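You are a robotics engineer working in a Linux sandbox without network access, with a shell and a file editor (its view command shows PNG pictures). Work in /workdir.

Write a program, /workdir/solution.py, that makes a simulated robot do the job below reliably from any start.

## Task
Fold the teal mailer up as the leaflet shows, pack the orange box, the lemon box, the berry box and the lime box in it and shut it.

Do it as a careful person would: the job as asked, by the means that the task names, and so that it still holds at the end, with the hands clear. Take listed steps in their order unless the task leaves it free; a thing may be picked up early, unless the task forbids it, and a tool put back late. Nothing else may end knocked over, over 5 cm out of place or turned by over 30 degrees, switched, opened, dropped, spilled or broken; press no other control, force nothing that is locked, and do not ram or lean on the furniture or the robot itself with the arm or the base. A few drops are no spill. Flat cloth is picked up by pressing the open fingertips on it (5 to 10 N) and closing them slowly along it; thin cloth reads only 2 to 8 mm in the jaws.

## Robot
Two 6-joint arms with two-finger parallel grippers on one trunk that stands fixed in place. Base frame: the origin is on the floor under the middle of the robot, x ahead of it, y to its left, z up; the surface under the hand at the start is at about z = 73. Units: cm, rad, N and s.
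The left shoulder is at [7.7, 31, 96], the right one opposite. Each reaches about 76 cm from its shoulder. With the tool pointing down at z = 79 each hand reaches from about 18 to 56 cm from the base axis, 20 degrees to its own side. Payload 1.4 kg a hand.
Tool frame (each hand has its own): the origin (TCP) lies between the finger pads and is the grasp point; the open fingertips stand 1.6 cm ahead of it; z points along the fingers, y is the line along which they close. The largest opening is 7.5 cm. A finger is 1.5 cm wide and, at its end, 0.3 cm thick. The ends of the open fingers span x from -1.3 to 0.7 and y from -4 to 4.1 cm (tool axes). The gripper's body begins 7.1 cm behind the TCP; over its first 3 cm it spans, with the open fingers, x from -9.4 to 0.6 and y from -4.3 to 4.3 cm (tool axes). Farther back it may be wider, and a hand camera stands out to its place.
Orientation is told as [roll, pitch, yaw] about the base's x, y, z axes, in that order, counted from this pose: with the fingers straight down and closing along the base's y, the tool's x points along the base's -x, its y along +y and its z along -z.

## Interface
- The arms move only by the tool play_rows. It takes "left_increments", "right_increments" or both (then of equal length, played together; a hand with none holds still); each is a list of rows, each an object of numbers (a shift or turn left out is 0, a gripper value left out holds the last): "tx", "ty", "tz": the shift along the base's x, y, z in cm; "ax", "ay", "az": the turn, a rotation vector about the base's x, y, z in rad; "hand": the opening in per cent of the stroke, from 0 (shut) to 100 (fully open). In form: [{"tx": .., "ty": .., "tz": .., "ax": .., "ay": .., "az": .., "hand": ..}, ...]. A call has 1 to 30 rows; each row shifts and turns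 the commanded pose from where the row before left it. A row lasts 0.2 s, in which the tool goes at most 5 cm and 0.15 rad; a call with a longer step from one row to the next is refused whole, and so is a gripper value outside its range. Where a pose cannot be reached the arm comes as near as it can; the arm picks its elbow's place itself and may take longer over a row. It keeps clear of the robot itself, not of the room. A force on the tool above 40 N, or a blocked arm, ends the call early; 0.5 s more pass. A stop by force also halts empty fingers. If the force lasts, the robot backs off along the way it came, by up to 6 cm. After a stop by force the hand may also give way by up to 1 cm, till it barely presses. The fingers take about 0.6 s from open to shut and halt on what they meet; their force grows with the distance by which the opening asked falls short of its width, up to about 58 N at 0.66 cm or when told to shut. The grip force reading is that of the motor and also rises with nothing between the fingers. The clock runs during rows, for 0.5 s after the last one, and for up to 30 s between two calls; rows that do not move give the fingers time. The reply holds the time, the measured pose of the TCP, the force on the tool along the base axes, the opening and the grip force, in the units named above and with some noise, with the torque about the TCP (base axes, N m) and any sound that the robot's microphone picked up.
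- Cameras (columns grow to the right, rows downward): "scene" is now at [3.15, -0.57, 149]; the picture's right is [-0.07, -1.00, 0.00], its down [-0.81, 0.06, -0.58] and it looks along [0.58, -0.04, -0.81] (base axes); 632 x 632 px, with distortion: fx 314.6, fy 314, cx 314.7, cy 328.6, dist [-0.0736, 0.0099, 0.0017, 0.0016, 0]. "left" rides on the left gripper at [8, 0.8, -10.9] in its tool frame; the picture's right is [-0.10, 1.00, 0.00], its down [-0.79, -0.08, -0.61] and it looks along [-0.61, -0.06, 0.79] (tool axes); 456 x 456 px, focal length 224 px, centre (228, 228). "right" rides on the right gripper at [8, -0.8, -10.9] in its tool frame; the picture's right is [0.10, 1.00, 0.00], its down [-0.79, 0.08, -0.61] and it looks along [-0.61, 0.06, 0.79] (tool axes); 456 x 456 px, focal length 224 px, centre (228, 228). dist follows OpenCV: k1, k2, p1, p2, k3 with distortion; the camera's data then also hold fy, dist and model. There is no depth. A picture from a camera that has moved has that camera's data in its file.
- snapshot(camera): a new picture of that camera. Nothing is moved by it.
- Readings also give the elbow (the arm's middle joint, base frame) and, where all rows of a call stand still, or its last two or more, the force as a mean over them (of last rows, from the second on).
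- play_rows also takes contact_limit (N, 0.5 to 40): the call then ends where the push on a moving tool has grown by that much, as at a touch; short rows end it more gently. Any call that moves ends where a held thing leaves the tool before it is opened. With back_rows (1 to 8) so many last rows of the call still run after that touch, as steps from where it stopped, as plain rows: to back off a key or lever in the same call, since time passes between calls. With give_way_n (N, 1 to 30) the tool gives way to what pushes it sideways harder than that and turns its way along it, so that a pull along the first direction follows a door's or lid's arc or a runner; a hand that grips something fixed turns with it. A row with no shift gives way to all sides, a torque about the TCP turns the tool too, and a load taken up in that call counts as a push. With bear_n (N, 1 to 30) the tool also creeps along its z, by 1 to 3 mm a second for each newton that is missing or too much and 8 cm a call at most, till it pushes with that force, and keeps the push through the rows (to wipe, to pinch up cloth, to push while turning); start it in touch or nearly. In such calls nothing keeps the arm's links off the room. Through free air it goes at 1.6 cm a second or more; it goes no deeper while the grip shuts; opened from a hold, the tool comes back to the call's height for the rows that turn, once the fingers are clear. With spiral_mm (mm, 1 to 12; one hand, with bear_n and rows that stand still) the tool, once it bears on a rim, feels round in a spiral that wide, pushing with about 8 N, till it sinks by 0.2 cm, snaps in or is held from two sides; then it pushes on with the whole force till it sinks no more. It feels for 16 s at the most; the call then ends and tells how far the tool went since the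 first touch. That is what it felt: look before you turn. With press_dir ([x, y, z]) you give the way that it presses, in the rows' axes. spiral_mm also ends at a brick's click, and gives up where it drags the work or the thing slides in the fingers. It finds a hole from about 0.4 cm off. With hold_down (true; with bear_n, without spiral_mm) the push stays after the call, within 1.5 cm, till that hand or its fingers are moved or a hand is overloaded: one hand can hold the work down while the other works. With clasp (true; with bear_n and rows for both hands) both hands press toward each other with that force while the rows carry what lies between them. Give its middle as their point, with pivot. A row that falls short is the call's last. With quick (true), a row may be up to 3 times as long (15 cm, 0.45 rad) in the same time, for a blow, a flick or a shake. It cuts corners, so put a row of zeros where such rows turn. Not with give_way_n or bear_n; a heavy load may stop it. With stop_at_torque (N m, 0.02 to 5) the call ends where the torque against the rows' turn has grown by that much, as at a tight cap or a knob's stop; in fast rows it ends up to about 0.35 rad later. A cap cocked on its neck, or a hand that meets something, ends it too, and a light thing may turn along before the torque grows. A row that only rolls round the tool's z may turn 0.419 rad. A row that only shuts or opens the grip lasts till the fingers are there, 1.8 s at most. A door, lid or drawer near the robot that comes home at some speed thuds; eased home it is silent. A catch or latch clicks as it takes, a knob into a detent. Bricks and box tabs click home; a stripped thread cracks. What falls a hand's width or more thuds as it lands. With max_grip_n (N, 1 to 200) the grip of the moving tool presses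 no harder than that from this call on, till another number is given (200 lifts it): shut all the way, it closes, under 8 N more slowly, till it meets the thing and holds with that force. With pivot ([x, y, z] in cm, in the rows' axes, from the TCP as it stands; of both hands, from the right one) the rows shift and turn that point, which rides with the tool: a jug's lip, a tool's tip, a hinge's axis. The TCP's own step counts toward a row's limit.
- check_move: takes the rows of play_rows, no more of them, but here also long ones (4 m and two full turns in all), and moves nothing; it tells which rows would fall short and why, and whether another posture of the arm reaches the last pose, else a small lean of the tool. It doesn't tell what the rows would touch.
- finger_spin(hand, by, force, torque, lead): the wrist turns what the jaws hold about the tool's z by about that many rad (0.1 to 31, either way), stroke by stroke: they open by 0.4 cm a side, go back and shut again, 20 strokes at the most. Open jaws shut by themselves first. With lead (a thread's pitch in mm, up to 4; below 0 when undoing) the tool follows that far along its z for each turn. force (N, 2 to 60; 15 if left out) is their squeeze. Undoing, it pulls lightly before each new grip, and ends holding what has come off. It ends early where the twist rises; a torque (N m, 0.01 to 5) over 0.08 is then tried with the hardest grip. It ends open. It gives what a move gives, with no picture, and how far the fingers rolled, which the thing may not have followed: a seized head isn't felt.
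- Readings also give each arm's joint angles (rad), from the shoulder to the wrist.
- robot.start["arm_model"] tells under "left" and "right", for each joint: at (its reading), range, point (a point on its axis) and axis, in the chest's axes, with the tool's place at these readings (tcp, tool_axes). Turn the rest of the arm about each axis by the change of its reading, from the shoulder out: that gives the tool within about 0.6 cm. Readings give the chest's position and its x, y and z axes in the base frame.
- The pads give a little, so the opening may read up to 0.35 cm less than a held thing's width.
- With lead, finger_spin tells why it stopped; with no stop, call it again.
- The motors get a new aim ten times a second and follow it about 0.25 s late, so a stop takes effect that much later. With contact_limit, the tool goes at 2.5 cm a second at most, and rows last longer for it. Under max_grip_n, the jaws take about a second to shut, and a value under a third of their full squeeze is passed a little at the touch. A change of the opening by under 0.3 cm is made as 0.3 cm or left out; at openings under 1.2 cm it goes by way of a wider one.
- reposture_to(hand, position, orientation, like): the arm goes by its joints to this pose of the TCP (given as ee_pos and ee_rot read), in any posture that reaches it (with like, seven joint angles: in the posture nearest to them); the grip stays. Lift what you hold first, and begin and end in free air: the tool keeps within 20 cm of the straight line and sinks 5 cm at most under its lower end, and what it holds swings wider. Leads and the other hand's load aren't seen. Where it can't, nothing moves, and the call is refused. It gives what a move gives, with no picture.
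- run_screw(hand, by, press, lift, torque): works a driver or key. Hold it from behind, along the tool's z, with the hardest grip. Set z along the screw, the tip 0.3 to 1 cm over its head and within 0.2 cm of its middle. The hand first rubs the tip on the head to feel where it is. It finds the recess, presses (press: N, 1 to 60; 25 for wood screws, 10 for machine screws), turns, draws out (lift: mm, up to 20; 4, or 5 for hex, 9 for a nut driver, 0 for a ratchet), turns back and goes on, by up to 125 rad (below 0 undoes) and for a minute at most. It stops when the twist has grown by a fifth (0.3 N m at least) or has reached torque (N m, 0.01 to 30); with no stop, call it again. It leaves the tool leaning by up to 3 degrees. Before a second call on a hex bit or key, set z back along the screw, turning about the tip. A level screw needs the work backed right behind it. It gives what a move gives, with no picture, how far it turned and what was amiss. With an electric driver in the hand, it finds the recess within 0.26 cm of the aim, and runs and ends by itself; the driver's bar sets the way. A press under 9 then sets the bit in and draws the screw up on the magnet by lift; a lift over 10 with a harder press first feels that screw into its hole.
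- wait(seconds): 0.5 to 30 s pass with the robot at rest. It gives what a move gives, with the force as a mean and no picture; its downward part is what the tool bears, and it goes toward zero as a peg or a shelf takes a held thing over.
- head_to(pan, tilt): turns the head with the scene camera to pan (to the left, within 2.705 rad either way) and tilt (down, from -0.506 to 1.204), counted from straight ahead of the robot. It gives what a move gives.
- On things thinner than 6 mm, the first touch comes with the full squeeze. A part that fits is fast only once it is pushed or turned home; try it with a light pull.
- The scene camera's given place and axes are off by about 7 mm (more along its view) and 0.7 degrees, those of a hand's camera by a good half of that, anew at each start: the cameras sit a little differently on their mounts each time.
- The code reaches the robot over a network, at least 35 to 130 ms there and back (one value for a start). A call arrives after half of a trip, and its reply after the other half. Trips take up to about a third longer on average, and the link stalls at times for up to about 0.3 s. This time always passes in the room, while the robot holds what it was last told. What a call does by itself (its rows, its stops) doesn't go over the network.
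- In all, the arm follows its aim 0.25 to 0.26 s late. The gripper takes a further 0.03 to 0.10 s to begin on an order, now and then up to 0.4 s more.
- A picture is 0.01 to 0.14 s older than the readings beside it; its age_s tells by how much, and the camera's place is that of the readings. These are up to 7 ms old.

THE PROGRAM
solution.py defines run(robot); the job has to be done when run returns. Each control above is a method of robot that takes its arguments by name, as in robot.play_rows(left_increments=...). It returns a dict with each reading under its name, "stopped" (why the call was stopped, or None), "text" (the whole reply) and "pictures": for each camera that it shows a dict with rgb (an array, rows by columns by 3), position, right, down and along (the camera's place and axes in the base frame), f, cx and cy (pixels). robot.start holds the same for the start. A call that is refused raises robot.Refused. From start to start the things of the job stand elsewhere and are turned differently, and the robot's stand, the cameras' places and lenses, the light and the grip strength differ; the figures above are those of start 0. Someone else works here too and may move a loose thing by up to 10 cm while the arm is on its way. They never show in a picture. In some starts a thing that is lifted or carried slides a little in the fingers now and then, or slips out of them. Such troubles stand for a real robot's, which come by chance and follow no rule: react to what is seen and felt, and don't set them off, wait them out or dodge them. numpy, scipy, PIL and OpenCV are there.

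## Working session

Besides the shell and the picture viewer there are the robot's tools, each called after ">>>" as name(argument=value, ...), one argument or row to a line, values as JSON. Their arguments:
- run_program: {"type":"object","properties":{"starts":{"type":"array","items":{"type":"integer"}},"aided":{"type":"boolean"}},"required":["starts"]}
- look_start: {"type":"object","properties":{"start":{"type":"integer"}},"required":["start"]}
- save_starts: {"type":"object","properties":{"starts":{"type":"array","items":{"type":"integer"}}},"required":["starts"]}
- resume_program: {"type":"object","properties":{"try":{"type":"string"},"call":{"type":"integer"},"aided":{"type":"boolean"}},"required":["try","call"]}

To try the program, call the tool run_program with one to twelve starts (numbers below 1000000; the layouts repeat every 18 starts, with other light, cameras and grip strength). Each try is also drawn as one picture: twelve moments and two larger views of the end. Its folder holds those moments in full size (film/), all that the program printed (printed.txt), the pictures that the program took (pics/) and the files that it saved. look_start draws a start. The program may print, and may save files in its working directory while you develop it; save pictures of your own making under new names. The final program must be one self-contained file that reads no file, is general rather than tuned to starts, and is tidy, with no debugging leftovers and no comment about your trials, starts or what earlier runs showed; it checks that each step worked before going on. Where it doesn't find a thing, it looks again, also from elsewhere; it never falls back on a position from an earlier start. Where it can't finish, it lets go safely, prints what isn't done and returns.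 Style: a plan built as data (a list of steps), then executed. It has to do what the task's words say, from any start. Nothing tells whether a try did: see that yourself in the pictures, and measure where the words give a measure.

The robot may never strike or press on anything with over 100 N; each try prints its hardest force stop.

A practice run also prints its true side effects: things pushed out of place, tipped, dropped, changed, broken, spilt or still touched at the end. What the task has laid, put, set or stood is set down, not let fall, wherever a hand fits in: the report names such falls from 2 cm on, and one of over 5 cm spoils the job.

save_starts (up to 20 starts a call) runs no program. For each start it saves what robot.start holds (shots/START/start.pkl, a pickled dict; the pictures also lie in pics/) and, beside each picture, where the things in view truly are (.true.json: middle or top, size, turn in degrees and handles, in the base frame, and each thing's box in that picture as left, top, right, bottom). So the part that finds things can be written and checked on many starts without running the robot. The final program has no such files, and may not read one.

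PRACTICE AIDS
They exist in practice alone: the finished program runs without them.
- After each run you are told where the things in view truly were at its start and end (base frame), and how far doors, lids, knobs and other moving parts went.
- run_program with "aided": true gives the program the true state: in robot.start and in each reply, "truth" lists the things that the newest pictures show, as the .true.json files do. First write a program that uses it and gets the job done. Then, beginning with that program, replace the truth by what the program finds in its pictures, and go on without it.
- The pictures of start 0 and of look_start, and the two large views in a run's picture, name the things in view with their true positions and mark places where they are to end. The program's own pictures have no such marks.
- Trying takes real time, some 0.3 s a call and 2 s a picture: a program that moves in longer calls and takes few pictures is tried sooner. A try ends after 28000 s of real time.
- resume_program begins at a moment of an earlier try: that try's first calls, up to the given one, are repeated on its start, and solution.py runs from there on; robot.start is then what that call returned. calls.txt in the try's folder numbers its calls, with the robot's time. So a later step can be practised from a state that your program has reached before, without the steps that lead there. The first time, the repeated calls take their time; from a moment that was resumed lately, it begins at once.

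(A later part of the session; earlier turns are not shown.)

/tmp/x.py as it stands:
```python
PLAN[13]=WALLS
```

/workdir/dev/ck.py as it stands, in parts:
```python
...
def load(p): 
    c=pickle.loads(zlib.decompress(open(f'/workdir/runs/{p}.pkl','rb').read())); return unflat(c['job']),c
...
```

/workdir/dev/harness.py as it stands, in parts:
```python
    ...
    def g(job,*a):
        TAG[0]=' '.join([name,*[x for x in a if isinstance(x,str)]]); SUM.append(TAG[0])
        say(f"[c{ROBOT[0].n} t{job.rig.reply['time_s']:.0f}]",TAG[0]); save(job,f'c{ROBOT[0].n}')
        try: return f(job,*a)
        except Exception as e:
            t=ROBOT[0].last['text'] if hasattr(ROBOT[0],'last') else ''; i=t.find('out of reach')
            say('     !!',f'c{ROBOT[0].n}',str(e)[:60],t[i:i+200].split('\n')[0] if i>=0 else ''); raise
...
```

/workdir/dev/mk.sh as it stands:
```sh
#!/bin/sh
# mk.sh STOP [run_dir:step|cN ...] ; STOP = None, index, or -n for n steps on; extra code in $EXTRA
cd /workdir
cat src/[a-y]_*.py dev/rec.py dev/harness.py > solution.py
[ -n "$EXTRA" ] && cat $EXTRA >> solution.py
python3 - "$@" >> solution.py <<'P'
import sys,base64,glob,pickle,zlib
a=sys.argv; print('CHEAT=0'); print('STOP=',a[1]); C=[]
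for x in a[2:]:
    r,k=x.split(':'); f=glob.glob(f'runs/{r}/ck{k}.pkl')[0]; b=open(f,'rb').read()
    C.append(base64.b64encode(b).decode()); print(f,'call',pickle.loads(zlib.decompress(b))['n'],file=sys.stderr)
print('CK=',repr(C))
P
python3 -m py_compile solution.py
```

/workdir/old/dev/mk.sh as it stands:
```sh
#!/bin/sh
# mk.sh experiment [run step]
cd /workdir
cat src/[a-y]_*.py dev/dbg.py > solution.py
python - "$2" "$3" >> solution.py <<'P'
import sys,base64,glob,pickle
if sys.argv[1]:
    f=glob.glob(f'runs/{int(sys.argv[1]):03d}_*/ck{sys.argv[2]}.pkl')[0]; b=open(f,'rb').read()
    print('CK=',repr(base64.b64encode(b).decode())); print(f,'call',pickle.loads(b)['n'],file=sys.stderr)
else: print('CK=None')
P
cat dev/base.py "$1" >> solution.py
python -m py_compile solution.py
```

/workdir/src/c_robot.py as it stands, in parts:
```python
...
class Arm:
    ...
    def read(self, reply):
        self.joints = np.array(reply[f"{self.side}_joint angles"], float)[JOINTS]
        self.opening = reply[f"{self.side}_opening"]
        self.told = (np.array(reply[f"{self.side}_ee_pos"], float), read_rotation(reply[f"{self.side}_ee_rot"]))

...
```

```bash
cd /workdir && echo 31; grep -v "cal " runs/156_start31/log.txt | cut -c1-300 | head -24; echo 45;  grep -v "^  o\|cal " runs/156_start45/log.txt | cut -c1-260 | tail -32;  echo 50; grep -v "cal " runs/156_start50/log.txt | cut -c1-260 | sed -n '/== 6/,$p'
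```

```text
31
== 0 c0
[c0 t0] survey
== 1 c16
[c16 t31] park
     -> front=-3 lfe=2 lbe=-3 lo=2 lr=-3 li=-3 lw=-2 rfe=4 x=26.8 y=4.3 yaw=-85 ERR y-0.3
[c36 t78] park
     ->  ERR y-0.3
[c61 t125] slide first
     -> front=1 lfe=-2 rfe=1 x=30.2 y=4.5 yaw=-84 ERR 
[c74 t143] slide first
     -> lw=-0 rfe=-2 x=32.2 y=2.2 yaw=-59 ERR 
== 2 c87
[c87 t163] survey
== 3 c109
== 4 c109
[c109 t208] lift_edge front
     !! c116 a pose was out of reach out of reach, approached as far as the arm can: row 4 (row 4: the arm would meet the robot's body; short by 0.8 cm and 0.017 rad)
     -> front=1 lfe=0 lo=0 lr=0 li=0 rr=0 ri=0 ERR 
[c123 t239] lift_edge front
     !! c131 a pose was out of reach out of reach, approached as far as the arm can: row 4 (row 4: the arm would meet the robot's body; short by 0.8 cm and 0.017 rad)
     -> front=1 ERR 
[c138 t262] lift_edge front
     !! c146 a pose was out of reach out of reach, approached as far as the arm can: row 5 (row 5: the arm would meet the robot's body; short by 2.4 cm and 0.07 rad)
     -> front=2 ERR 
45
     ->  ERR x+0.4
     row [-5.  -1.6  1.5] true [-5.   0.3  1.1  0.   0. ] [-1.8  0.4  1.1  0.   0. ] [1.5 0.5 1.1 0.  0. ]
== 18 c630
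[c630 t1174] pack lime
     -> tuck=-0 ERR x+0.3
     row [-5.1 -1.9  1.3  4.7] true [-5.   0.3  1.1  0.   0. ] [-1.8  0.3  1.1  0.   0. ] [1.4 0.5 1.1 0.  0. ] [ 4.7  0.5  1.1 -1.   0. ]
== 19 c653
== 20 c653
[c653 t1211] crease_wing left
     -> lid=3 lw=84 y=-1.1 ERR 
== 21 c684
[c684 t1275] crease_wing right
     -> lid=3 lw=87 rw=90 y=-0.4 ERR lw+6
== 22 c713
[c713 t1340] crease_tuck
     -> lid=-7 tuck=69 rw=82 ERR lw+7
== 23 c733
[c733 t1389] lower_lid
     -> lid=40 tuck=63 lw=92 rw=85 x=43.2 ERR tuck-6 lw+5
== 24 c749
[c749 t1424] tuck_in
     -> lid=86 tuck=92 lw=70 rw=66 ERR lid-5 lw-19 rw-23
== 25 c783
[c783 t1477] press_lid
     -> lid=86 tuck=92 rw=68 ERR lid-5
[c796 t1499] press_lid
     -> lid=86 tuck=92 lw=68 ERR lid-5
[c809 t1520] press_lid
     -> lid=86 tuck=92 lw=70 ERR lid-6
[c822 t1541] press_lid
     -> lid=86 tuck=92 ERR lid-6
FAILED 25 could not press the lid shut
50
== 6 c147
[c147 t289] raise_back
     STOP 159 stopped in row 11 (right hand): the force on the tool passed ([48.5, -9.55, 74.53], [-0.4, -0.5, -0.5], 0.0)
     !! c160 a move was cut short: stopped in row 11 (right hand): the fo 
     -> back=0 lid=-0 lo=2 lr=-0 li=-0 rw=24 yaw=-90 ERR lbe+5 rbe+4
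[c168 t321] raise_back
     -> back=86 lid=1 tuck=-0 lbe=1 lr=-2 li=-2 lw=-2 rbe=1 rw=23 yaw=-87 ERR 
== 7 c201
== 8 c201
[c201 t399] slide upright
     -> back=81 lo=4 lw=1 rw=25 x=41.6 y=1.9 yaw=-90 ERR 
== 9 c213
[c213 t417] crease_front
     -> front=87 tuck=2 lfe=-14 lbe=4 lr=-4 li=-5 x=42.1 yaw=-88 ERR lbe+5 li-5 rfe+13
== 10 c234
[c234 t463] crease_ears right
     -> front=82 back=72 lbe=1 lr=-2 li=-3 rfe=91 rbe=90 ERR 
== 11 c261
[c261 t541] crease_ears left
     -> front=80 back=75 lfe=94 lbe=84 lw=-1 ERR 
== 12 c288
[c288 t620] flatten_wing
     -> back=86 tuck=3 rw=2 ERR 
== 13 c310
[c310 t657] lift_edge right inner
  o7.48 z-0.32 a0  o7.10 z-0.29 a-0  o7.05 z-0.46 a7  o6.76 z-0.38 a14  o5.89 z-0.48 a20  o7.48 z0.32 a9     -> front=84 rr=6 ri=6 rw=-2 ERR rr+4
[c328 t689] right_walls
     -> front=89 back=86 tuck=5 ERR rr+4
[c356 t739] latch_side right
     STOP 381 stopped in row 7 (right hand): the arm was blocked; the comm ([41.39, -5.72, 75.87], [1.2, -0.5, 0.9], 0.64)
     heard 381 click
     -> front=94 back=88 tuck=3 lo=5 lw=2 ro=85 rr=88 ri=88 ERR lo+5 ro-5
== 14 c392
[c392 t804] lift_edge left inner
  o7.48 z-0.22 a1  o6.53 z-0.28 a0  o6.47 z-0.55 a8  o6.18 z-0.28 a16  o5.02 z-0.53 a32  o7.48 z0.26 a12     -> tuck=1 lr=0 li=-1 lw=-1 rbe=90 ro=90 rr=90 ri=90 y=0.9 ERR lo+5 li-13
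[c410 t838] lift_edge left inner
  o7.48 z-0.22 a12  o6.73 z-0.28 a12  o6.47 z-0.50 a27  o6.09 z-0.35 a37  o4.70 z-0.57 a46  o7.51 z0.26 a19     -> lfe=90 lr=5 li=4 y=0.4 ERR lo+5 lr+5 li-15
[c428 t871] latch_side left
     STOP 453 stopped in row 7 (left hand): the arm was blocked; the comma ([41.42, 9.43, 74.32], [0.3, -1.2, 0.5], 0.61)
     STOP 476 stopped in row 5 (left hand): the force on the tool passed i ([40.99, 9.66, 73.92], [1.1, -0.4, -0.3], 0.61)
     -> tuck=3 lbe=86 lo=50 lr=56 li=56 lw=3 x=43.1 y=1.0 ERR lr+25 li-27
[c487 t970] slide upright
     -> tuck=-1 lw=1 x=42.0 y=2.1 yaw=-90 ERR lr+25 li-26
[c503 t991] latch_side left
     STOP 526 stopped in row 5 (left hand): the force on the tool passed i ([41.51, 8.91, 77.11], [0.0, -0.3, 1.3], 4.64)
     STOP 535 stopped in row 7 (left hand): the arm was blocked; the comma ([41.75, 8.7, 76.64], [-0.2, -0.1, 2.9], 4.58)
     left-tool 544 stopped in row 6 (left hand): 
     STOP 546 stopped in row 5 (left hand): the arm was blocked (hand on s ([41.12, 9.93, 73.82], [-0.8, -1.1, 5.4], 2.49)
     STOP 555 stopped in row 7 (left hand): the arm was blocked; the comma ([40.81, 11.09, 73.99], [0.9, -0.8, -0.3], 0.61)
     -> back=90 lo=51 lr=55 li=55 rw=2 x=42.9 ERR lr+26 li-28
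[c566 t1096] slide upright
     -> lfe=84 lbe=82 rw=-1 x=42.0 y=2.0 yaw=-91 ERR lfe-6 lbe-5 lr+26 li-28
[c582 t1116] latch_side left
     STOP 603 stopped in row 4 (left hand): the force on the tool passed i ([41.76, 9.51, 77.67], [-0.6, 0.2, 1.4], 4.78)
     STOP 612 stopped in row 7 (left hand): the arm was blocked; the comma ([42.04, 8.76, 76.96], [-0.2, -0.3, 1.1], 4.58)
     STOP 622 stopped in row 2 (left hand): the force on the tool passed i ([41.56, 9.15, 74.26], [1.3, -2.4, 1.7], 3.51)
     !! c623 a move was cut short: stopped in row 2 (left hand): the forc 
     -> lid=4 tuck=-2 lo=49 lr=45 li=46 lw=-2 rw=3 x=43.5 y=1.2 yaw=-94 ERR lfe-6 lbe-4 lr+36 li-37
[c631 t1198] slide upright
     -> lfe=85 x=42.3 y=2.0 yaw=-90 ERR lr+37 li-37
[c646 t1218] latch_side left
     left-tool 659 stopped in row 5 (left hand): 
     left-tool 660 stopped in row 3 (left hand): 
     left-tool 665 stopped in row 4 (left hand): 
     left-tool 685 stopped in row 1 (left hand): 
     left-tool 701 stopped in row 5 (left hand): 
     -> front=92 lid=3 tuck=0 lfe=83 lbe=82 lo=41 lr=18 li=19 lw=0 x=43.2 y=0.3 yaw=-93 ERR lfe-4 lo-10 lr+90 li-74
[c711 t1323] slide upright
     -> front=94 lo=44 lr=13 lw=-1 x=41.7 y=1.9 yaw=-90 ERR lfe-6 lbe-5 lo-7 lr+85 li-74
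[c726 t1344] latch_side left
     STOP 755 stopped in row 5 (left hand): the force on the tool passed i ([43.25, 10.39, 78.5], [0.5, -0.6, 1.6], 0.0)
     STOP 764 stopped in row 5 (left hand): the force on the tool passed i ([43.84, 10.54, 78.49], [-0.7, -0.5, 1.4], 0.0)
     STOP 781 stopped in row 7 (left hand): the arm was blocked (hand on s ([41.3, 9.82, 75.17], [0.4, -0.9, 2.1], 0.0)
     -> front=89 tuck=-2 lo=36 lr=27 li=33 rw=-0 x=43.2 yaw=-99 ERR lr+69 li-65
FAILED 14 could not roll the left side over and latch it
```

```bash
cd /workdir && cat dev/show.py; python3 - <<'E'
import pickle,cv2,numpy as np
ims=[]
for s in (29,31):
    R=[]
    with open(f'runs/156_start{s}/rec.pkl','rb') as f:
        while True:
            try: R.append(pickle.load(f))
            except EOFError: break
    sc=[r for r in R if r['camera']=='scene']
    a=[sc[0],[r for r in sc if r['tag'].startswith('survey')][-1]]
    ims.append(np.hstack([cv2.imdecode(r['png'],1)[100:560,:,::-1] for r in a]))
cv2.imwrite('/tmp/g.png',np.vstack(ims))
E
```

```text
exec(open('/workdir/dev/lab.py').read())
# show.py run n... : refit and overlay
ims=[]; N=list(map(int,sys.argv[2:]))
for s in sees(sys.argv[1]):
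    if any(abs(s['n']-n)<=1 for n in N):
        V=[view_of(r) for r in s['recs']]; m=fit_mailer(V,Mailer(s['before']),s['expected'],s.get('fixed',{})); ims+=crops(V,m)
        print(s['n'],s['tag'],state(m),'ERR',errs(m,s),'| fresh',*[f"{ab(k)}={s['truth'][k]:.0f}" for k in s['fresh'] if k in('front','back','lid','tuck')])
sheet([(255*(i/255)**.75).astype(np.uint8) for i in ims],3)
```

View /tmp/g.png

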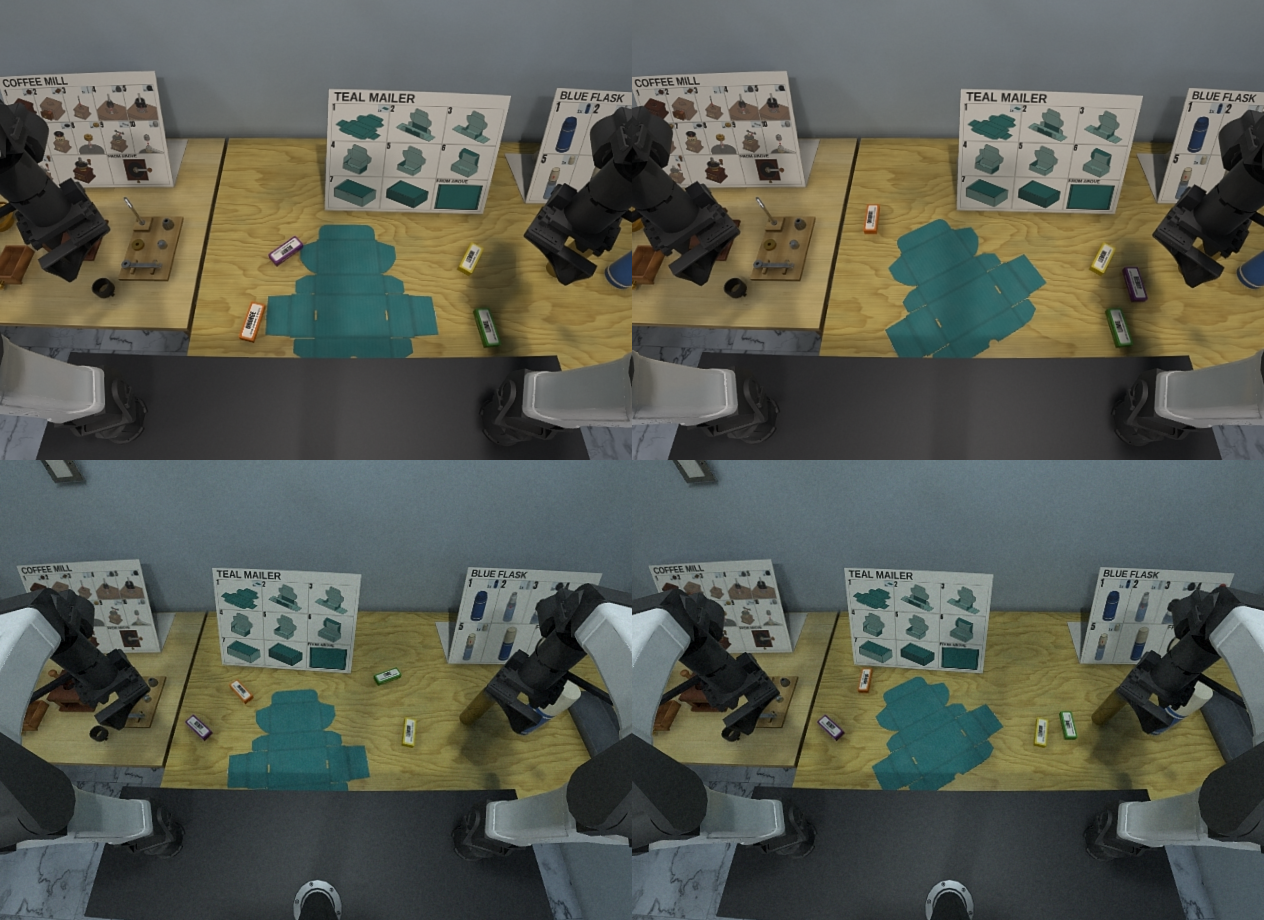

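```bash
cd /workdir && ls runs/156_start29 | head -20 | tr '\n' ' '; sed -n 228,238p runs/156_start29/calls.txt | cut -c1-300; ls runs/156_start29/film | head -20 | tr '\n' ' '; sed -n 40,80p dev/dry.py; cat dev/peek3.py
```

```text
calls.txt ck0.pkl ck1.pkl ck10.pkl ck11.pkl ck12.pkl ck2.pkl ck3.pkl ck4.pkl ck5.pkl ck6.pkl ck7.pkl ck8.pkl ck9.pkl ckc0.pkl ckc101.pkl ckc123.pkl ckc139.pkl ckc157.pkl ckc16.pkl 228 406.1 s snapshot
229 407.8 s play_rows
230 410.8 s play_rows
231 412.2 s play_rows
232 413.1 s play_rows
233 413.9 s play_rows
234 414.7 s play_rows
235 420.3 s play_rows
236 423.8 s play_rows
237 424.8 s play_rows
238 428.0 s play_rows
00_0s.png 01_104s.png 02_236s.png 03_377s.png 04_500s.png 05_634s.png 06_733s.png 07_856s.png 08_950s.png 09_1106s.png 10_1176s.png 11_1210s.png     job.mailer=T.places['first']; job.states=[job.mailer]; job.mode=''; job.rest(*SIDES); job.look_out(*SIDES)
    def do(step,force=False):
        if step.action[0] in (Job.survey,Job.park) or step.done(job,0) and not force: return
        for n in step.needs: do(n)
        act,*args=step.action; ex=step.expected if isinstance(step.expected,dict) else {}
        job.mode={Job.lift_edge:'lift',Job.pack:'box'}.get(act,'')
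        if act==Job.pack:
            job.boxes[args[0]]=Box(np.array([38+10*(args[0] in('berry','lime')),y0+FLIP*(28 if args[0] in('orange','berry') else -28),73.]),np.eye(3)); job.rest(*SIDES)
        NOTES.clear(); job.states=[job.mailer,job.mailer.but(ex)]
        if not only or act.__name__ in only:
            try: ex=ex|(act(job,*args) or {}); job.look_out(*SIDES)
            except (Trouble,StopIteration) as e: NOTES[str(e)]=0; job.touching.clear(); n=dict(NOTES); job.look_out(*SIDES); NOTES.clear(); NOTES.update(n)
        elif act==Job.slide: job.mailer=job.mailer.but({k:T.places[args[0]][k] for k in PLACE})
        if act==Job.slide: ex=ex|{k:T.places[args[0]][k]+d for k,d in zip(PLACE,(dx,0,dyaw))}
        if NOTES: print('  ',act.__name__,*args[:2],{k:round(float(v),1) for k,v in NOTES.items()})
        if act==Job.pack: job.row=job.row+[BERTHS[len(job.row)][0]]; job.packed=BOXES[:len(job.row)]
        job.mailer=job.mailer.but(ex); job.latched={h for h in SIDES if job.mailer[h+' outer']>76}
    print('x0,y0',x0,y0,dyaw,dx)
    for step in PLAN:
        do(step)
        if step.action[0]==Job.latch_side:
            h=step.action[1]; keep=job.mailer; job.mailer=keep.but({h+' outer':50,h+' rim':50,h+' inner':50}); job.latched.discard(h); do(step._replace(needs=()),True); job.mailer=keep
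        if step is ROW:
            for row in ([-6],[-5,0],[-5,-2,3],[-5,-2,1,6]): job.row=row; job.mode=''; do(ROW)
        if step.action[0]==Job.lower_lid: do(slide('upright'),True)
refit_place=lambda v,m:m; fit_box=lambda v,m,n,p,s:(p(np.zeros(3)),1)
fit_lying=lambda v,m,n,b,r:(b,1); colour_maps=lambda v:None
if __name__=='__main__':
    for a in sys.argv[1].split():
        dry(*map(float,a.split(',')),only=sys.argv[2:])
# PEEK=(tag prefix, rows per chunk, cameras, keys); only while PON[0]
_play=Rig.play; PON=[True]
def play(rig,tracks,holding=False,**o):
    if not PON[0] or not TAG[0].startswith(PEEK[0]): return _play(rig,tracks,holding,**o)
    count=max(map(len,tracks.values())); full={h:[row_at(r,(k+1)/count) for k in range(count)] for h,r in tracks.items()}
    for k in range(0,count,PEEK[1]):
        _play(rig,{h:r[k:k+PEEK[1]] for h,r in full.items()},holding,**o); peek(rig,*tracks)
def peek(rig,*sides):
    t={}; tag=TAG[0]; TAG[0]='peek'
    for c in PEEK[2]: rig.look(c); t.update(truth_of(rig.robot.last))
    TAG[0]=tag; m=gauged(TRUTH); f=lambda v,p=1:','.join(f'{x:.{p}f}' for x in v)
    say('  ',rig.robot.n,*[f"{h[0]} {f(m.local(a.pose.tip))} e{f((a.pose.tip-a.goal.tip)@m.axes)} o{a.opening:.1f} F{f(np.array(rig.reply[h+'_contact_force'])@m.axes,0)}" for h,a in rig.arms.items() if h in sides],brief({k:t[k] for k in PEEK[3] if k in t}))
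Rig.play=play
```

```bash
cd /workdir && python3 dev/dry.py "31,-5 32,2 35.5,-5 35.5,2" raise_back crease_back 2>&1 | tail -20; python3 - <<'E'
import pickle,zlib,glob
for d in sorted(glob.glob('runs/15[26]_start*'),key=lambda d:int(d.split('start')[1])%18):
    ck=pickle.loads(zlib.decompress(open(d+'/ck1.pkl','rb').read())); T=ck['job'][2]['table'][2]
    print(int(d.split('start')[1])%18,d[5:],[round(float(e),1) for e in T['edges']],{k:[round(float(v[2]['values'][q]),1) for q in('x','y','yaw')] for k,v in T['places'].items() if k=='first'})
E
```

```text
x0,y0 31.0 -5.0 0 0
x0,y0 32.0 2.0 0 0
x0,y0 35.5 -5.0 0 0
x0,y0 35.5 2.0 0 0
   raise_back {'r~right wing': 1.5}
0 152_start36 [19.5, 64.5, 36.0] {'first': [35.5, -1.0, -90.0]}
1 152_start37 [30.0, 73.9, 35.5] {'first': [42.5, -1.5, -90.0]}
2 152_start38 [24.5, 66.0, 45.5] {'first': [37.0, 2.0, -90.0]}
3 152_start39 [29.0, 72.5, 41.5] {'first': [41.5, 2.0, -90.0]}
4 152_start40 [30.0, 79.4, 41.5] {'first': [42.5, 2.0, -90.0]}
5 152_start41 [25.5, 72.5, 41.0] {'first': [38.0, 2.0, -90.0]}
6 156_start42 [18.5, 58.5, 36.0] {'first': [33.0, -1.0, -60.0]}
6 152_start42 [18.5, 58.5, 36.0] {'first': [33.0, -1.0, -60.0]}
7 152_start43 [20.0, 65.5, 31.5] {'first': [35.5, -5.0, -90.0]}
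8 152_start44 [19.5, 65.0, 41.5] {'first': [35.5, 2.0, -90.0]}
9 156_start45 [18.5, 59.0, 36.5] {'first': [33.5, -0.5, -60.0]}
10 156_start46 [24.0, 69.5, 31.0] {'first': [36.5, -5.0, -90.0]}
11 156_start29 [19.5, 56.5, 26.0] {'first': [31.0, -5.0, -60.0]}
11 152_start29 [19.5, 56.5, 26.0] {'first': [31.0, -5.0, -60.0]}
12 152_start30 [20.5, 61.9, 36.0] {'first': [35.5, -1.0, -90.0]}
13 156_start31 [20.5, 57.5, 40.5] {'first': [32.0, 2.0, -60.0]}
13 152_start31 [20.5, 57.5, 40.5] {'first': [32.0, 2.0, -60.0]}
14 156_start50 [21.0, 67.0, 41.5] {'first': [35.5, 2.0, -90.0]}
15 156_start51 [25.0, 71.0, 41.0] {'first': [37.5, 2.0, -90.0]}
16 156_start52 [20.0, 64.5, 31.0] {'first': [35.5, -5.0, -90.0]}
```

```bash
cd /workdir && cp dev/peek3.py /tmp/x.py && sed -i 's/if h in sides\]/]/' /tmp/x.py && echo "PEEK=(('raise_back',),6,('scene',),('x','y','yaw','back','lid')); ONLY=1" >> /tmp/x.py && EXTRA=/tmp/x.py sh dev/mk.sh -1 156_start29:c223
```

```text
runs/156_start29/ckc223.pkl call 223
```

>>> resume_program(
  try="156_start29",
  call=223,
  aided=true,
)

```text
start 29: the program ran to its end; ended at 491 s after 101 calls; force stops 0; side effects: none; picture: runs/157_start29/film.png
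truly, at the start (base frame, cm): teal mailer middle [28.3, -8.4, 73.1], turned -90.0 degrees; orange box middle [26.4, 13.1, 73.9], turned -13.0 degrees; teal mailer inside top [28.7, -8.3, 73.2], turned -90.0 degrees; lemon box middle [42.1, -37.9, 73.9], turned -35.0 degrees; berry box middle [43.9, 6.7, 74.0], turned 130.0 degrees; lime box middle [25.2, -37.6, 73.9], turned 4.0 degrees; teal mailer right inner wall middle [28.3, -24.5, 73.1], turned to -0.0 degrees (shut 90.0, open 0.0); teal mailer left wall top middle [28.2, 5.2, 73.1], turned to 0.0 degrees (shut 90.0, open 0.0); teal mailer left outer wall middle [28.3, 2.4, 73.1], turned to 0.0 degrees (shut 90.0, open 0.0); teal mailer right wall top middle [28.3, -21.9, 73.1], turned to -0.0 degrees (shut 90.0, open 0.0); teal mailer left inner wall middle [28.2, 7.8, 73.1], turned to 0.0 degrees (shut 90.0, open 0.0); teal mailer left front ear middle [21.0, 1.8, 73.1], turned to -0.0 degrees (shut 90.0, open 0.0); teal mailer left back ear middle [35.5, 1.8, 73.1], turned to 0.0 degrees (shut 90.0, open 0.0); teal mailer right outer wall middle [28.3, -19.1, 73.1], turned to -0.0 degrees (shut 90.0, open 0.0); teal mailer right back ear middle [35.5, -18.5, 73.1], turned to 0.0 degrees (shut 90.0, open 0.0); teal mailer right front ear middle [21.1, -18.5, 73.1], turned to -0.0 degrees (shut 90.0, open 0.0)
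truly, at the end (base frame, cm): teal mailer middle [30.8, -4.9, 73.1], turned -88.0 degrees; orange box middle [53.3, 19.0, 73.9], turned 1.0 degrees; teal mailer inside top [31.2, -4.8, 73.2], turned -88.0 degrees; lemon box middle [42.1, -37.9, 73.9], turned -35.0 degrees; berry box middle [35.4, -44.1, 73.9], turned -179.0 degrees; lime box middle [25.2, -37.6, 73.9], turned 4.0 degrees; mill crank middle [39.0, 40.3, 76.1], turned -90.0 degrees; ring burr middle [33.5, 48.5, 74.3], turned -120.0 degrees; cracked liner middle [39.5, -59.0, 81.7], turned 90.0 degrees; domed thumb nut middle [45.0, 37.0, 75.0], turned 90.0 degrees; setting wheel middle [45.0, 43.3, 74.4], turned 90.0 degrees; mill spindle middle [51.0, 43.5, 80.0], turned 90.0 degrees; parts board middle [45.0, 40.0, 74.1], turned -90.0 degrees; teal mailer right lid wing middle [36.1, -13.8, 83.1], turned to 21.9 degrees (shut 90.0, open 0.0); teal mailer right inner wall middle [31.5, -21.0, 73.1], turned to -0.1 degrees (shut 90.0, open 0.0); teal mailer right wall top middle [31.4, -18.4, 73.1], turned to 0.4 degrees (shut 90.0, open 0.0)
truly, parts that move: teal mailer right inner wall turns from 90 (shut) to 0 (open) degrees: -0 at the start, -0.1 to -0 on the way, -0.1 at the end; teal mailer left wall top turns from 90 (shut) to 0 (open) degrees: 0 at the start, -0.6 to 0 on the way, -0.5 at the end; teal mailer left outer wall turns from 90 (shut) to 0 (open) degrees: 0 at the start, -0.1 to 2.2 on the way, 0 at the end; teal mailer right wall top turns from 90 (shut) to 0 (open) degrees: -0 at the start, -0 to 0.7 on the way, 0.4 at the end; teal mailer left inner wall turns from 90 (shut) to 0 (open) degrees: 0 at the start, 0 to 0.6 on the way, 0.4 at the end; teal mailer left front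 ear turns from 90 (shut) to 0 (open) degrees: -0 at the start, -0 to 1 on the way, 1 at the end; teal mailer left back ear turns from 90 (shut) to 0 (open) degrees: 0 at the start, -9.4 to 0.2 on the way, -1.3 at the end; teal mailer right outer wall turns from 90 (shut) to 0 (open) degrees: -0 at the start, -0 to 0.2 on the way, 0 at the end
DONE 7
c 324 cpu 9 {}
```

```bash
cd /workdir && cat runs/$(ls runs | tail -1)/log.txt | cut -c1-220
```

```text
== 6 c224
[c224 t397] raise_back
   226 l -10.6,-2.4,9.5 e0.0,-0.1,-0.3 o4.0 F1,2,-0 r 19.3,8.8,16.3 e0.0,0.0,0.0 o7.5 F-1,1,-0 x=30.2 y=-5.1 yaw=-92
   228 l -5.5,-1.6,1.5 e0.1,0.2,-0.0 o0.0 F-1,-0,1 r 19.3,8.8,16.3 e0.0,0.0,0.0 o7.5 F-1,2,-0 x=30.2 y=-5.1 yaw=-92
   230 l -5.8,-2.1,1.2 e-0.2,-0.3,-0.2 o0.0 F1,1,-1 r 19.3,8.8,16.3 e0.0,0.0,0.0 o7.5 F1,0,1 x=30.2 y=-5.1 yaw=-92
   232 l -5.8,-1.9,1.4 e-0.2,-0.0,-0.1 o0.0 F1,1,-2 r 19.3,8.8,16.4 e0.0,0.0,0.1 o7.5 F0,2,0 x=30.2 y=-5.1 yaw=-92
   234 l -5.6,-2.0,1.5 e0.0,-0.1,0.1 o0.0 F0,-1,-1 r 19.3,8.8,16.4 e0.0,0.0,0.1 o7.5 F-0,2,-0 x=30.2 y=-5.1 yaw=-92
   237 l -6.0,-2.7,0.0 e-0.4,-0.8,-0.5 o0.0 F-3,0,17 r 19.3,8.8,16.4 e0.0,0.0,0.1 o7.5 F0,2,-1 x=30.2 y=-5.1 yaw=-92
   239 l -6.0,-2.7,0.0 e-0.4,-0.8,-0.5 o0.0 F-1,-0,17 r 17.0,12.3,11.3 e0.1,0.5,-0.2 o2.0 F1,2,1 x=30.2 y=-5.1 yaw=-92
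   241 l -6.0,-2.7,0.0 e-0.4,-0.8,-0.5 o0.0 F-1,-1,18 r 14.7,14.5,5.8 e0.1,0.1,-0.2 o0.0 F-1,-1,1 x=30.2 y=-5.1 yaw=-92
   243 l -6.0,-2.7,0.0 e-0.4,-0.8,-0.5 o0.0 F-2,-0,18 r 13.6,14.2,0.7 e-0.0,-0.2,-0.3 o0.0 F-0,-2,1 x=30.2 y=-5.1 yaw=-92
   245 l -6.0,-2.7,0.0 e-0.4,-0.8,-0.5 o0.0 F-1,-0,18 r 13.6,14.3,0.8 e-0.0,-0.1,-0.2 o0.0 F-0,-1,-1 x=30.2 y=-5.1 yaw=-92
   247 l -6.0,-2.7,0.0 e-0.3,-0.8,-0.5 o0.0 F-2,-1,18 r 13.5,14.6,1.0 e-0.1,0.2,-0.0 o0.0 F1,2,-1 x=30.2 y=-5.1 yaw=-92
   249 l -6.1,-2.7,-0.0 e-0.4,-0.9,-0.5 o0.0 F-2,1,18 r 13.7,14.4,1.1 e0.1,0.0,0.1 o0.0 F1,0,-1 x=30.2 y=-5.1 yaw=-92
   251 l -6.1,-2.7,-0.0 e-0.4,-0.9,-0.5 o0.0 F-1,-1,17 r 11.8,14.3,0.2 e0.2,-0.1,-0.0 o0.0 F2,3,-1 x=30.2 y=-5.1 yaw=-92
   253 l -6.1,-2.7,-0.0 e-0.4,-0.9,-0.5 o0.0 F-3,-1,18 r 8.7,14.6,0.7 e0.5,0.1,0.1 o0.0 F2,2,-2 x=30.2 y=-5.1 yaw=-92
   255 l -6.0,-2.8,-0.0 e-0.5,-0.8,-0.5 o0.0 F-2,-0,20 r 8.0,13.5,3.2 e1.0,0.5,-0.6 o0.0 F2,3,-2 x=30.5 y=-4.9 yaw=-90 lid=7
   257 l -6.1,-2.8,-0.0 e-0.5,-0.8,-0.5 o0.0 F-3,-1,20 r 7.3,11.2,5.7 e0.8,0.5,-0.5 o0.0 F2,4,-1 x=30.7 y=-4.9 yaw=-89 back=41 lid=7
   259 l -6.0,-2.8,-0.0 e-0.5,-0.7,-0.5 o0.0 F-3,-1,20 r 7.3,9.0,7.4 e0.9,0.6,-0.1 o0.0 F4,3,-2 x=30.8 y=-4.8 yaw=-88 back=60 lid=7
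   261 l -6.1,-2.8,-0.0 e-0.6,-0.7,-0.5 o0.0 F-3,0,21 r 7.2,6.1,8.3 e1.0,0.3,-0.1 o0.0 F5,0,-0 x=30.9 y=-4.8 yaw=-87 back=80 lid=7
   263 l -6.1,-2.7,-0.0 e-0.6,-0.8,-0.5 o0.0 F-1,-0,16 r 6.0,3.1,8.4 e0.1,0.0,0.2 o0.0 F1,4,-1 x=30.8 y=-4.8 yaw=-87 lid=6
   266 l -6.1,-2.7,-0.0 e-0.5,-0.7,-0.5 o0.0 F-2,-0,17 r 6.3,6.4,8.5 e0.0,0.2,0.2 o0.0 F-1,-1,0 x=30.8 y=-4.8 yaw=-87 back=82 lid=4
   268 l -6.1,-2.7,-0.0 e-0.6,-0.7,-0.5 o0.0 F-1,-1,17 r 6.7,9.0,7.8 e0.1,0.5,0.3 o0.0 F0,1,-0 x=30.8 y=-4.8 yaw=-87 lid=2
   270 l -6.1,-2.7,-0.0 e-0.5,-0.7,-0.5 o0.0 F-1,1,18 r 7.0,10.9,6.1 e-0.0,0.1,0.3 o0.0 F-1,-2,1 x=30.8 y=-4.8 yaw=-87 back=56
   272 l -6.1,-2.7,-0.0 e-0.5,-0.7,-0.5 o0.0 F-2,-1,18 r 7.2,11.4,5.7 e-0.1,0.1,0.4 o0.0 F-1,-1,1 x=30.8 y=-4.8 yaw=-87 back=53
   274 l -8.1,-2.0,4.9 e0.1,-0.0,0.1 o0.0 F1,2,-1 r 7.2,11.5,5.7 e-0.1,0.2,0.4 o0.0 F-1,-2,0 x=30.8 y=-4.8 yaw=-87 back=53
   276 l -10.3,-2.0,9.5 e0.2,0.1,0.3 o0.0 F1,0,-3 r 7.2,11.5,5.7 e-0.1,0.2,0.4 o0.0 F-0,-1,1 x=30.8 y=-4.8 yaw=-87 back=53
   278 l -18.8,8.8,16.1 e-0.0,0.0,-0.2 o7.5 F-1,-2,-0 r 7.2,11.5,5.7 e-0.1,0.2,0.4 o0.0 F-1,-2,1 x=30.8 y=-4.8 yaw=-87 back=53
   280 l -21.7,1.3,9.7 e-0.2,0.0,-0.1 o7.5 F0,3,0 r 7.0,11.6,5.7 e-0.1,0.2,0.4 o0.0 F-0,-0,2 x=30.8 y=-4.8 yaw=-88 back=53
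   282 l -16.9,0.8,1.2 e-0.3,-0.1,-0.3 o7.5 F-1,-0,1 r 7.0,11.6,5.7 e-0.1,0.2,0.4 o0.0 F-0,-1,1 x=30.8 y=-4.8 yaw=-88 back=53
   284 l -16.6,0.9,1.5 e0.0,-0.0,0.0 o7.5 F-1,-2,-1 r 7.0,11.6,5.7 e-0.1,0.2,0.4 o0.0 F-0,-2,1 x=30.8 y=-4.8 yaw=-88 back=53
   286 l -17.1,0.0,-0.2 e-0.5,-0.8,-0.7 o7.5 F-1,-2,23 r 7.0,11.6,5.7 e-0.1,0.2,0.4 o0.0 F-0,-2,-0 x=30.8 y=-4.8 yaw=-88 back=53
   288 l -17.1,-0.0,-0.2 e-0.5,-0.9,-0.7 o7.5 F-1,-1,24 r 6.6,9.6,6.9 e0.0,-0.3,0.3 o0.0 F2,2,-1 x=30.8 y=-4.8 yaw=-88 back=60
   290 l -17.1,-0.0,-0.2 e-0.5,-0.9,-0.7 o7.5 F-1,-1,24 r 6.3,7.5,8.2 e0.0,-0.1,0.3 o0.0 F1,2,0 x=30.8 y=-4.8 yaw=-88 back=74
   292 l -17.1,-0.0,-0.2 e-0.5,-0.9,-0.7 o7.5 F-1,-1,24 r 5.8,4.7,8.5 e-0.1,-0.2,0.3 o0.0 F0,3,-2 x=30.8 y=-4.8 yaw=-88 back=94 lid=2
   294 l -17.1,-0.0,-0.2 e-0.5,-0.9,-0.7 o7.5 F-2,-0,23 r 5.4,1.3,6.1 e-0.0,-0.5,0.2 o0.0 F0,3,-2 x=30.8 y=-4.8 yaw=-88 back=124 lid=3
   296 l -17.1,-0.0,-0.2 e-0.5,-0.9,-0.7 o7.5 F-2,-1,24 r 5.2,-0.3,4.6 e-0.1,0.1,0.5 o0.0 F1,3,1 x=30.8 y=-4.8 yaw=-88 back=141 lid=6
   298 l -17.1,-0.0,-0.2 e-0.5,-0.9,-0.7 o7.5 F-2,-0,23 r 5.1,-0.3,4.0 e-0.2,0.5,0.8 o0.0 F-1,1,1 x=30.8 y=-4.8 yaw=-88 back=144 lid=9
   301 l -17.1,-0.0,-0.2 e-0.5,-0.9,-0.7 o7.5 F-2,0,22 r 5.2,1.1,5.5 e-0.1,0.6,0.4 o0.0 F-1,-2,1 x=30.8 y=-4.8 yaw=-88 back=129 lid=3
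   303 l -17.1,-0.0,-0.2 e-0.5,-0.9,-0.7 o7.5 F-2,-1,23 r 5.5,3.4,6.4 e-0.0,0.1,0.2 o0.0 F-2,-2,2 x=30.8 y=-4.8 yaw=-88 back=108 lid=2
   305 l -17.1,-0.0,-0.2 e-0.5,-0.9,-0.7 o7.5 F-2,-0,22 r 7.7,6.0,6.6 e0.0,0.1,0.4 o0.0 F-2,-3,1 x=30.8 y=-4.8 yaw=-88 back=86
   307 l -17.1,-0.0,-0.2 e-0.5,-0.9,-0.7 o7.5 F-3,-1,24 r 14.7,5.4,7.9 e-0.1,0.2,0.2 o0.0 F-0,-0,-0 x=30.8 y=-4.8 yaw=-88
   309 l -17.1,-0.0,-0.2 e-0.5,-0.9,-0.7 o7.5 F-1,-1,22 r 17.3,5.7,11.2 e-0.1,0.0,-0.2 o7.5 F2,3,-1 x=30.8 y=-4.8 yaw=-88
   311 l -17.1,-0.0,-0.2 e-0.5,-0.9,-0.7 o7.5 F-1,0,24 r 20.0,7.1,16.3 e-0.2,0.3,0.0 o7.5 F1,3,-0 x=30.8 y=-4.8 yaw=-88 back=86
   313 l -18.3,1.3,3.3 e0.3,0.2,0.1 o7.5 F1,-1,-2 r 19.9,7.1,16.3 e-0.2,0.3,0.0 o7.5 F1,0,-0 x=30.8 y=-4.9 yaw=-88 back=86
   315 l -21.5,1.5,9.6 e0.1,0.2,0.3 o7.5 F1,-1,-1 r 19.9,7.1,16.3 e-0.2,0.3,-0.0 o7.5 F0,2,1 x=30.8 y=-4.9 yaw=-88
   317 l -19.0,8.5,16.2 e0.1,0.1,-0.1 o7.5 F-1,-3,-0 r 19.8,7.1,16.3 e-0.2,0.3,-0.0 o7.5 F1,2,0 x=30.8 y=-4.9 yaw=-88
     -> front=15 back=88 lid=-2 lfe=2 lo=2 lr=-3 rfe=3 ro=2 rr=-2 rw=20 x=30.9 y=-4.9 yaw=-87 ERR 
   322 l -38.6,4.8,22.2 e0.0,0.2,0.2 o7.5 F0,0,-2 r 31.4,0.0,22.2 e-0.1,0.1,0.1 o7.5 F1,0,-2 x=30.8 y=-4.9 yaw=-88
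   324 l -46.1,-1.9,26.2 e-0.2,0.2,0.2 o7.5 F0,-0,-1 r 35.9,-5.3,26.0 e-0.1,0.1,0.0 o7.5 F0,0,-1 x=30.8 y=-4.9 yaw=-88
```

```bash
cd /workdir && cat dev/ck.py | head -20; sed -n 108,124p runs/156_start31/calls.txt | tr '\n' ';'; cat > /tmp/r.py <<'E'
exec(open('/workdir/dev/ck.py').read())
E
grep -v "cal " runs/156_start31/log.txt | cut -c1-200 | sed -n 24,48p; sed -n '/== 4/,/== 6/p' runs/156_start29/log.txt | cut -c1-200;  sed -n '/== 4/,/== 5/p' runs/156_start42/log.txt | cut -c1-200; sed -n '/== 4/,/== 5/p' runs/156_start45/log.txt | cut -c1-200
```

```text
exec(open('/workdir/dev/lab.py').read())
import zlib,base64
src=open('/workdir/dev/harness.py').read(); exec(src[src.index('def unflat'):src.index('ROBOT=[')])
def load(p): 
    c=pickle.loads(zlib.decompress(open(f'/workdir/runs/{p}.pkl','rb').read())); return unflat(c['job']),c
def yaw_of(b): return np.degrees(np.arctan2(b.axes[1,0],b.axes[0,0]))
108 208.1 s play_rows;109 208.2 s snapshot;110 226.0 s play_rows;111 227.5 s play_rows;112 228.3 s play_rows;113 229.2 s play_rows;114 230.0 s play_rows;115 230.2 s snapshot;116 232.0 s play_rows;117 235.3 s play_rows;118 236.1 s reposture_to;119 237.0 s reposture_to;120 239.1 s play_rows;121 239.2 s snapshot;122 239.4 s snapshot;123 239.6 s snapshot;124 246.9 s play_rows;     -> front=2 ERR 
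[c153 t284] lift_edge front
     !! c161 a pose was out of reach out of reach, approached as far as the arm can: row 4 (row 4: the arm would meet the robot's body; short by 1.0 cm and 0.035 rad)
     -> front=2 ERR 
[c168 t305] lift_edge front
     !! c176 a pose was out of reach out of reach, approached as far as the arm can: row 4 (row 4: the arm would meet the robot's body; short by 1.5 cm and 0.052 rad)
     -> front=2 ERR 
[c183 t326] lift_edge front
     !! c189 a pose was out of reach out of reach, approached as far as the arm can: row 4 (row 4: the arm would meet the robot's body; short by 0.8 cm and 0.017 rad)
     -> front=2 ERR 
[c196 t347] lift_edge front
     !! c203 a pose was out of reach out of reach, approached as far as the arm can: row 4 (row 4: the arm would meet the robot's body; short by 0.8 cm and 0.017 rad)
     -> front=2 ERR 
[c210 t367] lift_edge front
     !! c218 a pose was out of reach out of reach, approached as far as the arm can: row 4 (row 4: the arm would meet the robot's body; short by 1.2 cm and 0.035 rad)
     -> front=2 ERR 
[c225 t390] lift_edge front
     !! c232 a pose was out of reach out of reach, approached as far as the arm can: row 4 (row 4: the arm would meet the robot's body; short by 0.3 cm and 0.017 rad)
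     -> front=2 ERR 
[c239 t410] lift_edge front
     !! c247 a pose was out of reach out of reach, approached as far as the arm can: row 4 (row 4: the arm would meet the robot's body; short by 0.6 cm and 0.017 rad)
     -> front=1 ERR 
FAILED 4 could not lift the front wall's edge
== 4 c123
[c123 t219] lift_edge front
  o7.49 z-0.21 a0  o6.92 z-0.14 a1  o6.61 z-0.18 a17  o4.71 z-0.53 a5  o3.65 z-1.03 a5  o7.49 z0.24 a5     -> front=6 lfe=-1 rw=2 x=30.4 ERR 
[c139 t254] lift_edge front
  o7.45 z-0.25 a5  o6.19 z-0.16 a5  o6.12 z-0.28 a20  o5.81 z-0.32 a30  o4.60 z-0.48 a35  o7.49 z0.00 a11     -> front=12 rfe=1 ERR 
[c157 t285] lift_edge front
  o7.49 z-0.24 a12  o6.46 z-0.20 a12  o6.16 z-0.24 a24  o5.78 z-0.25 a35  o5.43 z-0.34 a41  o7.49 z-0.00 a14     -> front=14 lw=3 ERR 
== 5 c175
[c175 t316] slide flat
     -> lw=-0 rfe=2 rbe=-1 rw=0 x=30.7 y=-5.2 yaw=-94 ERR 
[c188 t336] lift_edge right wing
  o7.49 z-0.37 a0  o6.61 z-0.40 a1  o6.54 z-0.47 a15  o5.02 z-0.68 a4  o3.61 z-0.98 a4  o7.45 z-0.13 a4     -> lfe=2 rfe=0 rw=4 ERR 
[c205 t364] lift_edge right wing
  o7.45 z-0.41 a4  o6.69 z-0.38 a5  o6.38 z-0.46 a20  o6.00 z-0.38 a33  o5.24 z-0.50 a45  o7.49 z0.24 a14     -> lbe=4 rw=16 y=-4.9 yaw=-92 ERR 
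== 6 c223
== 4 c192
[c192 t347] lift_edge front
  o7.49 z-0.26 a0  o6.68 z-0.25 a1  o6.40 z-0.36 a16  o4.45 z-0.68 a0  o7.50 z0.16 a0     -> front=1 tuck=-2 lo=0 lr=0 li=0 lw=0 ro=2 rr=-1 rw=0 x=33.8 y=-1.3 ERR 
[c207 t380] lift_edge front
  o7.50 z-0.32 a0  o6.57 z-0.25 a1  o4.25 z-0.54 a1  o7.45 z0.33 a1     -> front=2 ERR 
[c221 t404] lift_edge front
  o7.44 z-0.30 a1  o6.19 z-0.23 a1  o4.82 z-0.50 a1  o3.82 z-0.79 a1  o7.45 z0.18 a1     -> front=2 tuck=-4 ERR tuck-4
[c237 t430] lift_edge front
  o7.45 z-0.32 a1  o6.47 z-0.24 a1  o6.42 z-0.38 a15  o4.11 z-0.76 a1  o7.50 z0.02 a1     -> front=3 tuck=-2 lfe=-2 lw=-2 ERR 
[c252 t454] lift_edge front
  o7.49 z-0.28 a1  o6.14 z-0.22 a1  o4.06 z-0.58 a2  o7.46 z0.08 a2     -> front=2 ERR 
[c267 t478] lift_edge front
  o7.46 z-0.28 a2  o6.75 z-0.27 a2  o6.47 z-0.34 a17  o6.07 z-0.32 a30  o4.75 z-0.63 a13  o7.49 z0.11 a13     -> front=14 rfe=0 ERR 
== 5 c283
== 4 c122
[c122 t224] lift_edge front
  o7.49 z-0.27 a0  o6.83 z-0.24 a1  o4.72 z-0.53 a0  o7.49 z0.13 a0     -> front=0 ERR 
[c134 t254] lift_edge front
  o7.49 z-0.31 a0  o6.40 z-0.26 a0  o4.29 z-0.57 a0  o7.49 z-0.01 a0     -> front=0 tuck=2 ERR 
[c149 t277] lift_edge front
  o7.49 z-0.31 a0  o6.75 z-0.26 a1  o4.56 z-0.58 a0  o7.49 z0.17 a0     -> front=1 x=32.2 ERR 
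[c163 t300] lift_edge front
  o7.49 z-0.34 a0  o6.67 z-0.28 a1  o6.44 z-0.37 a15  o4.41 z-0.72 a4  o7.49 z0.18 a4     -> front=7 ERR 
[c179 t325] lift_edge front
  o7.49 z-0.26 a4  o6.51 z-0.24 a5  o6.47 z-0.31 a16  o6.20 z-0.36 a27  o5.54 z-0.42 a37  o7.49 z0.24 a18     -> front=19 rfe=1 ERR 
== 5 c196
```

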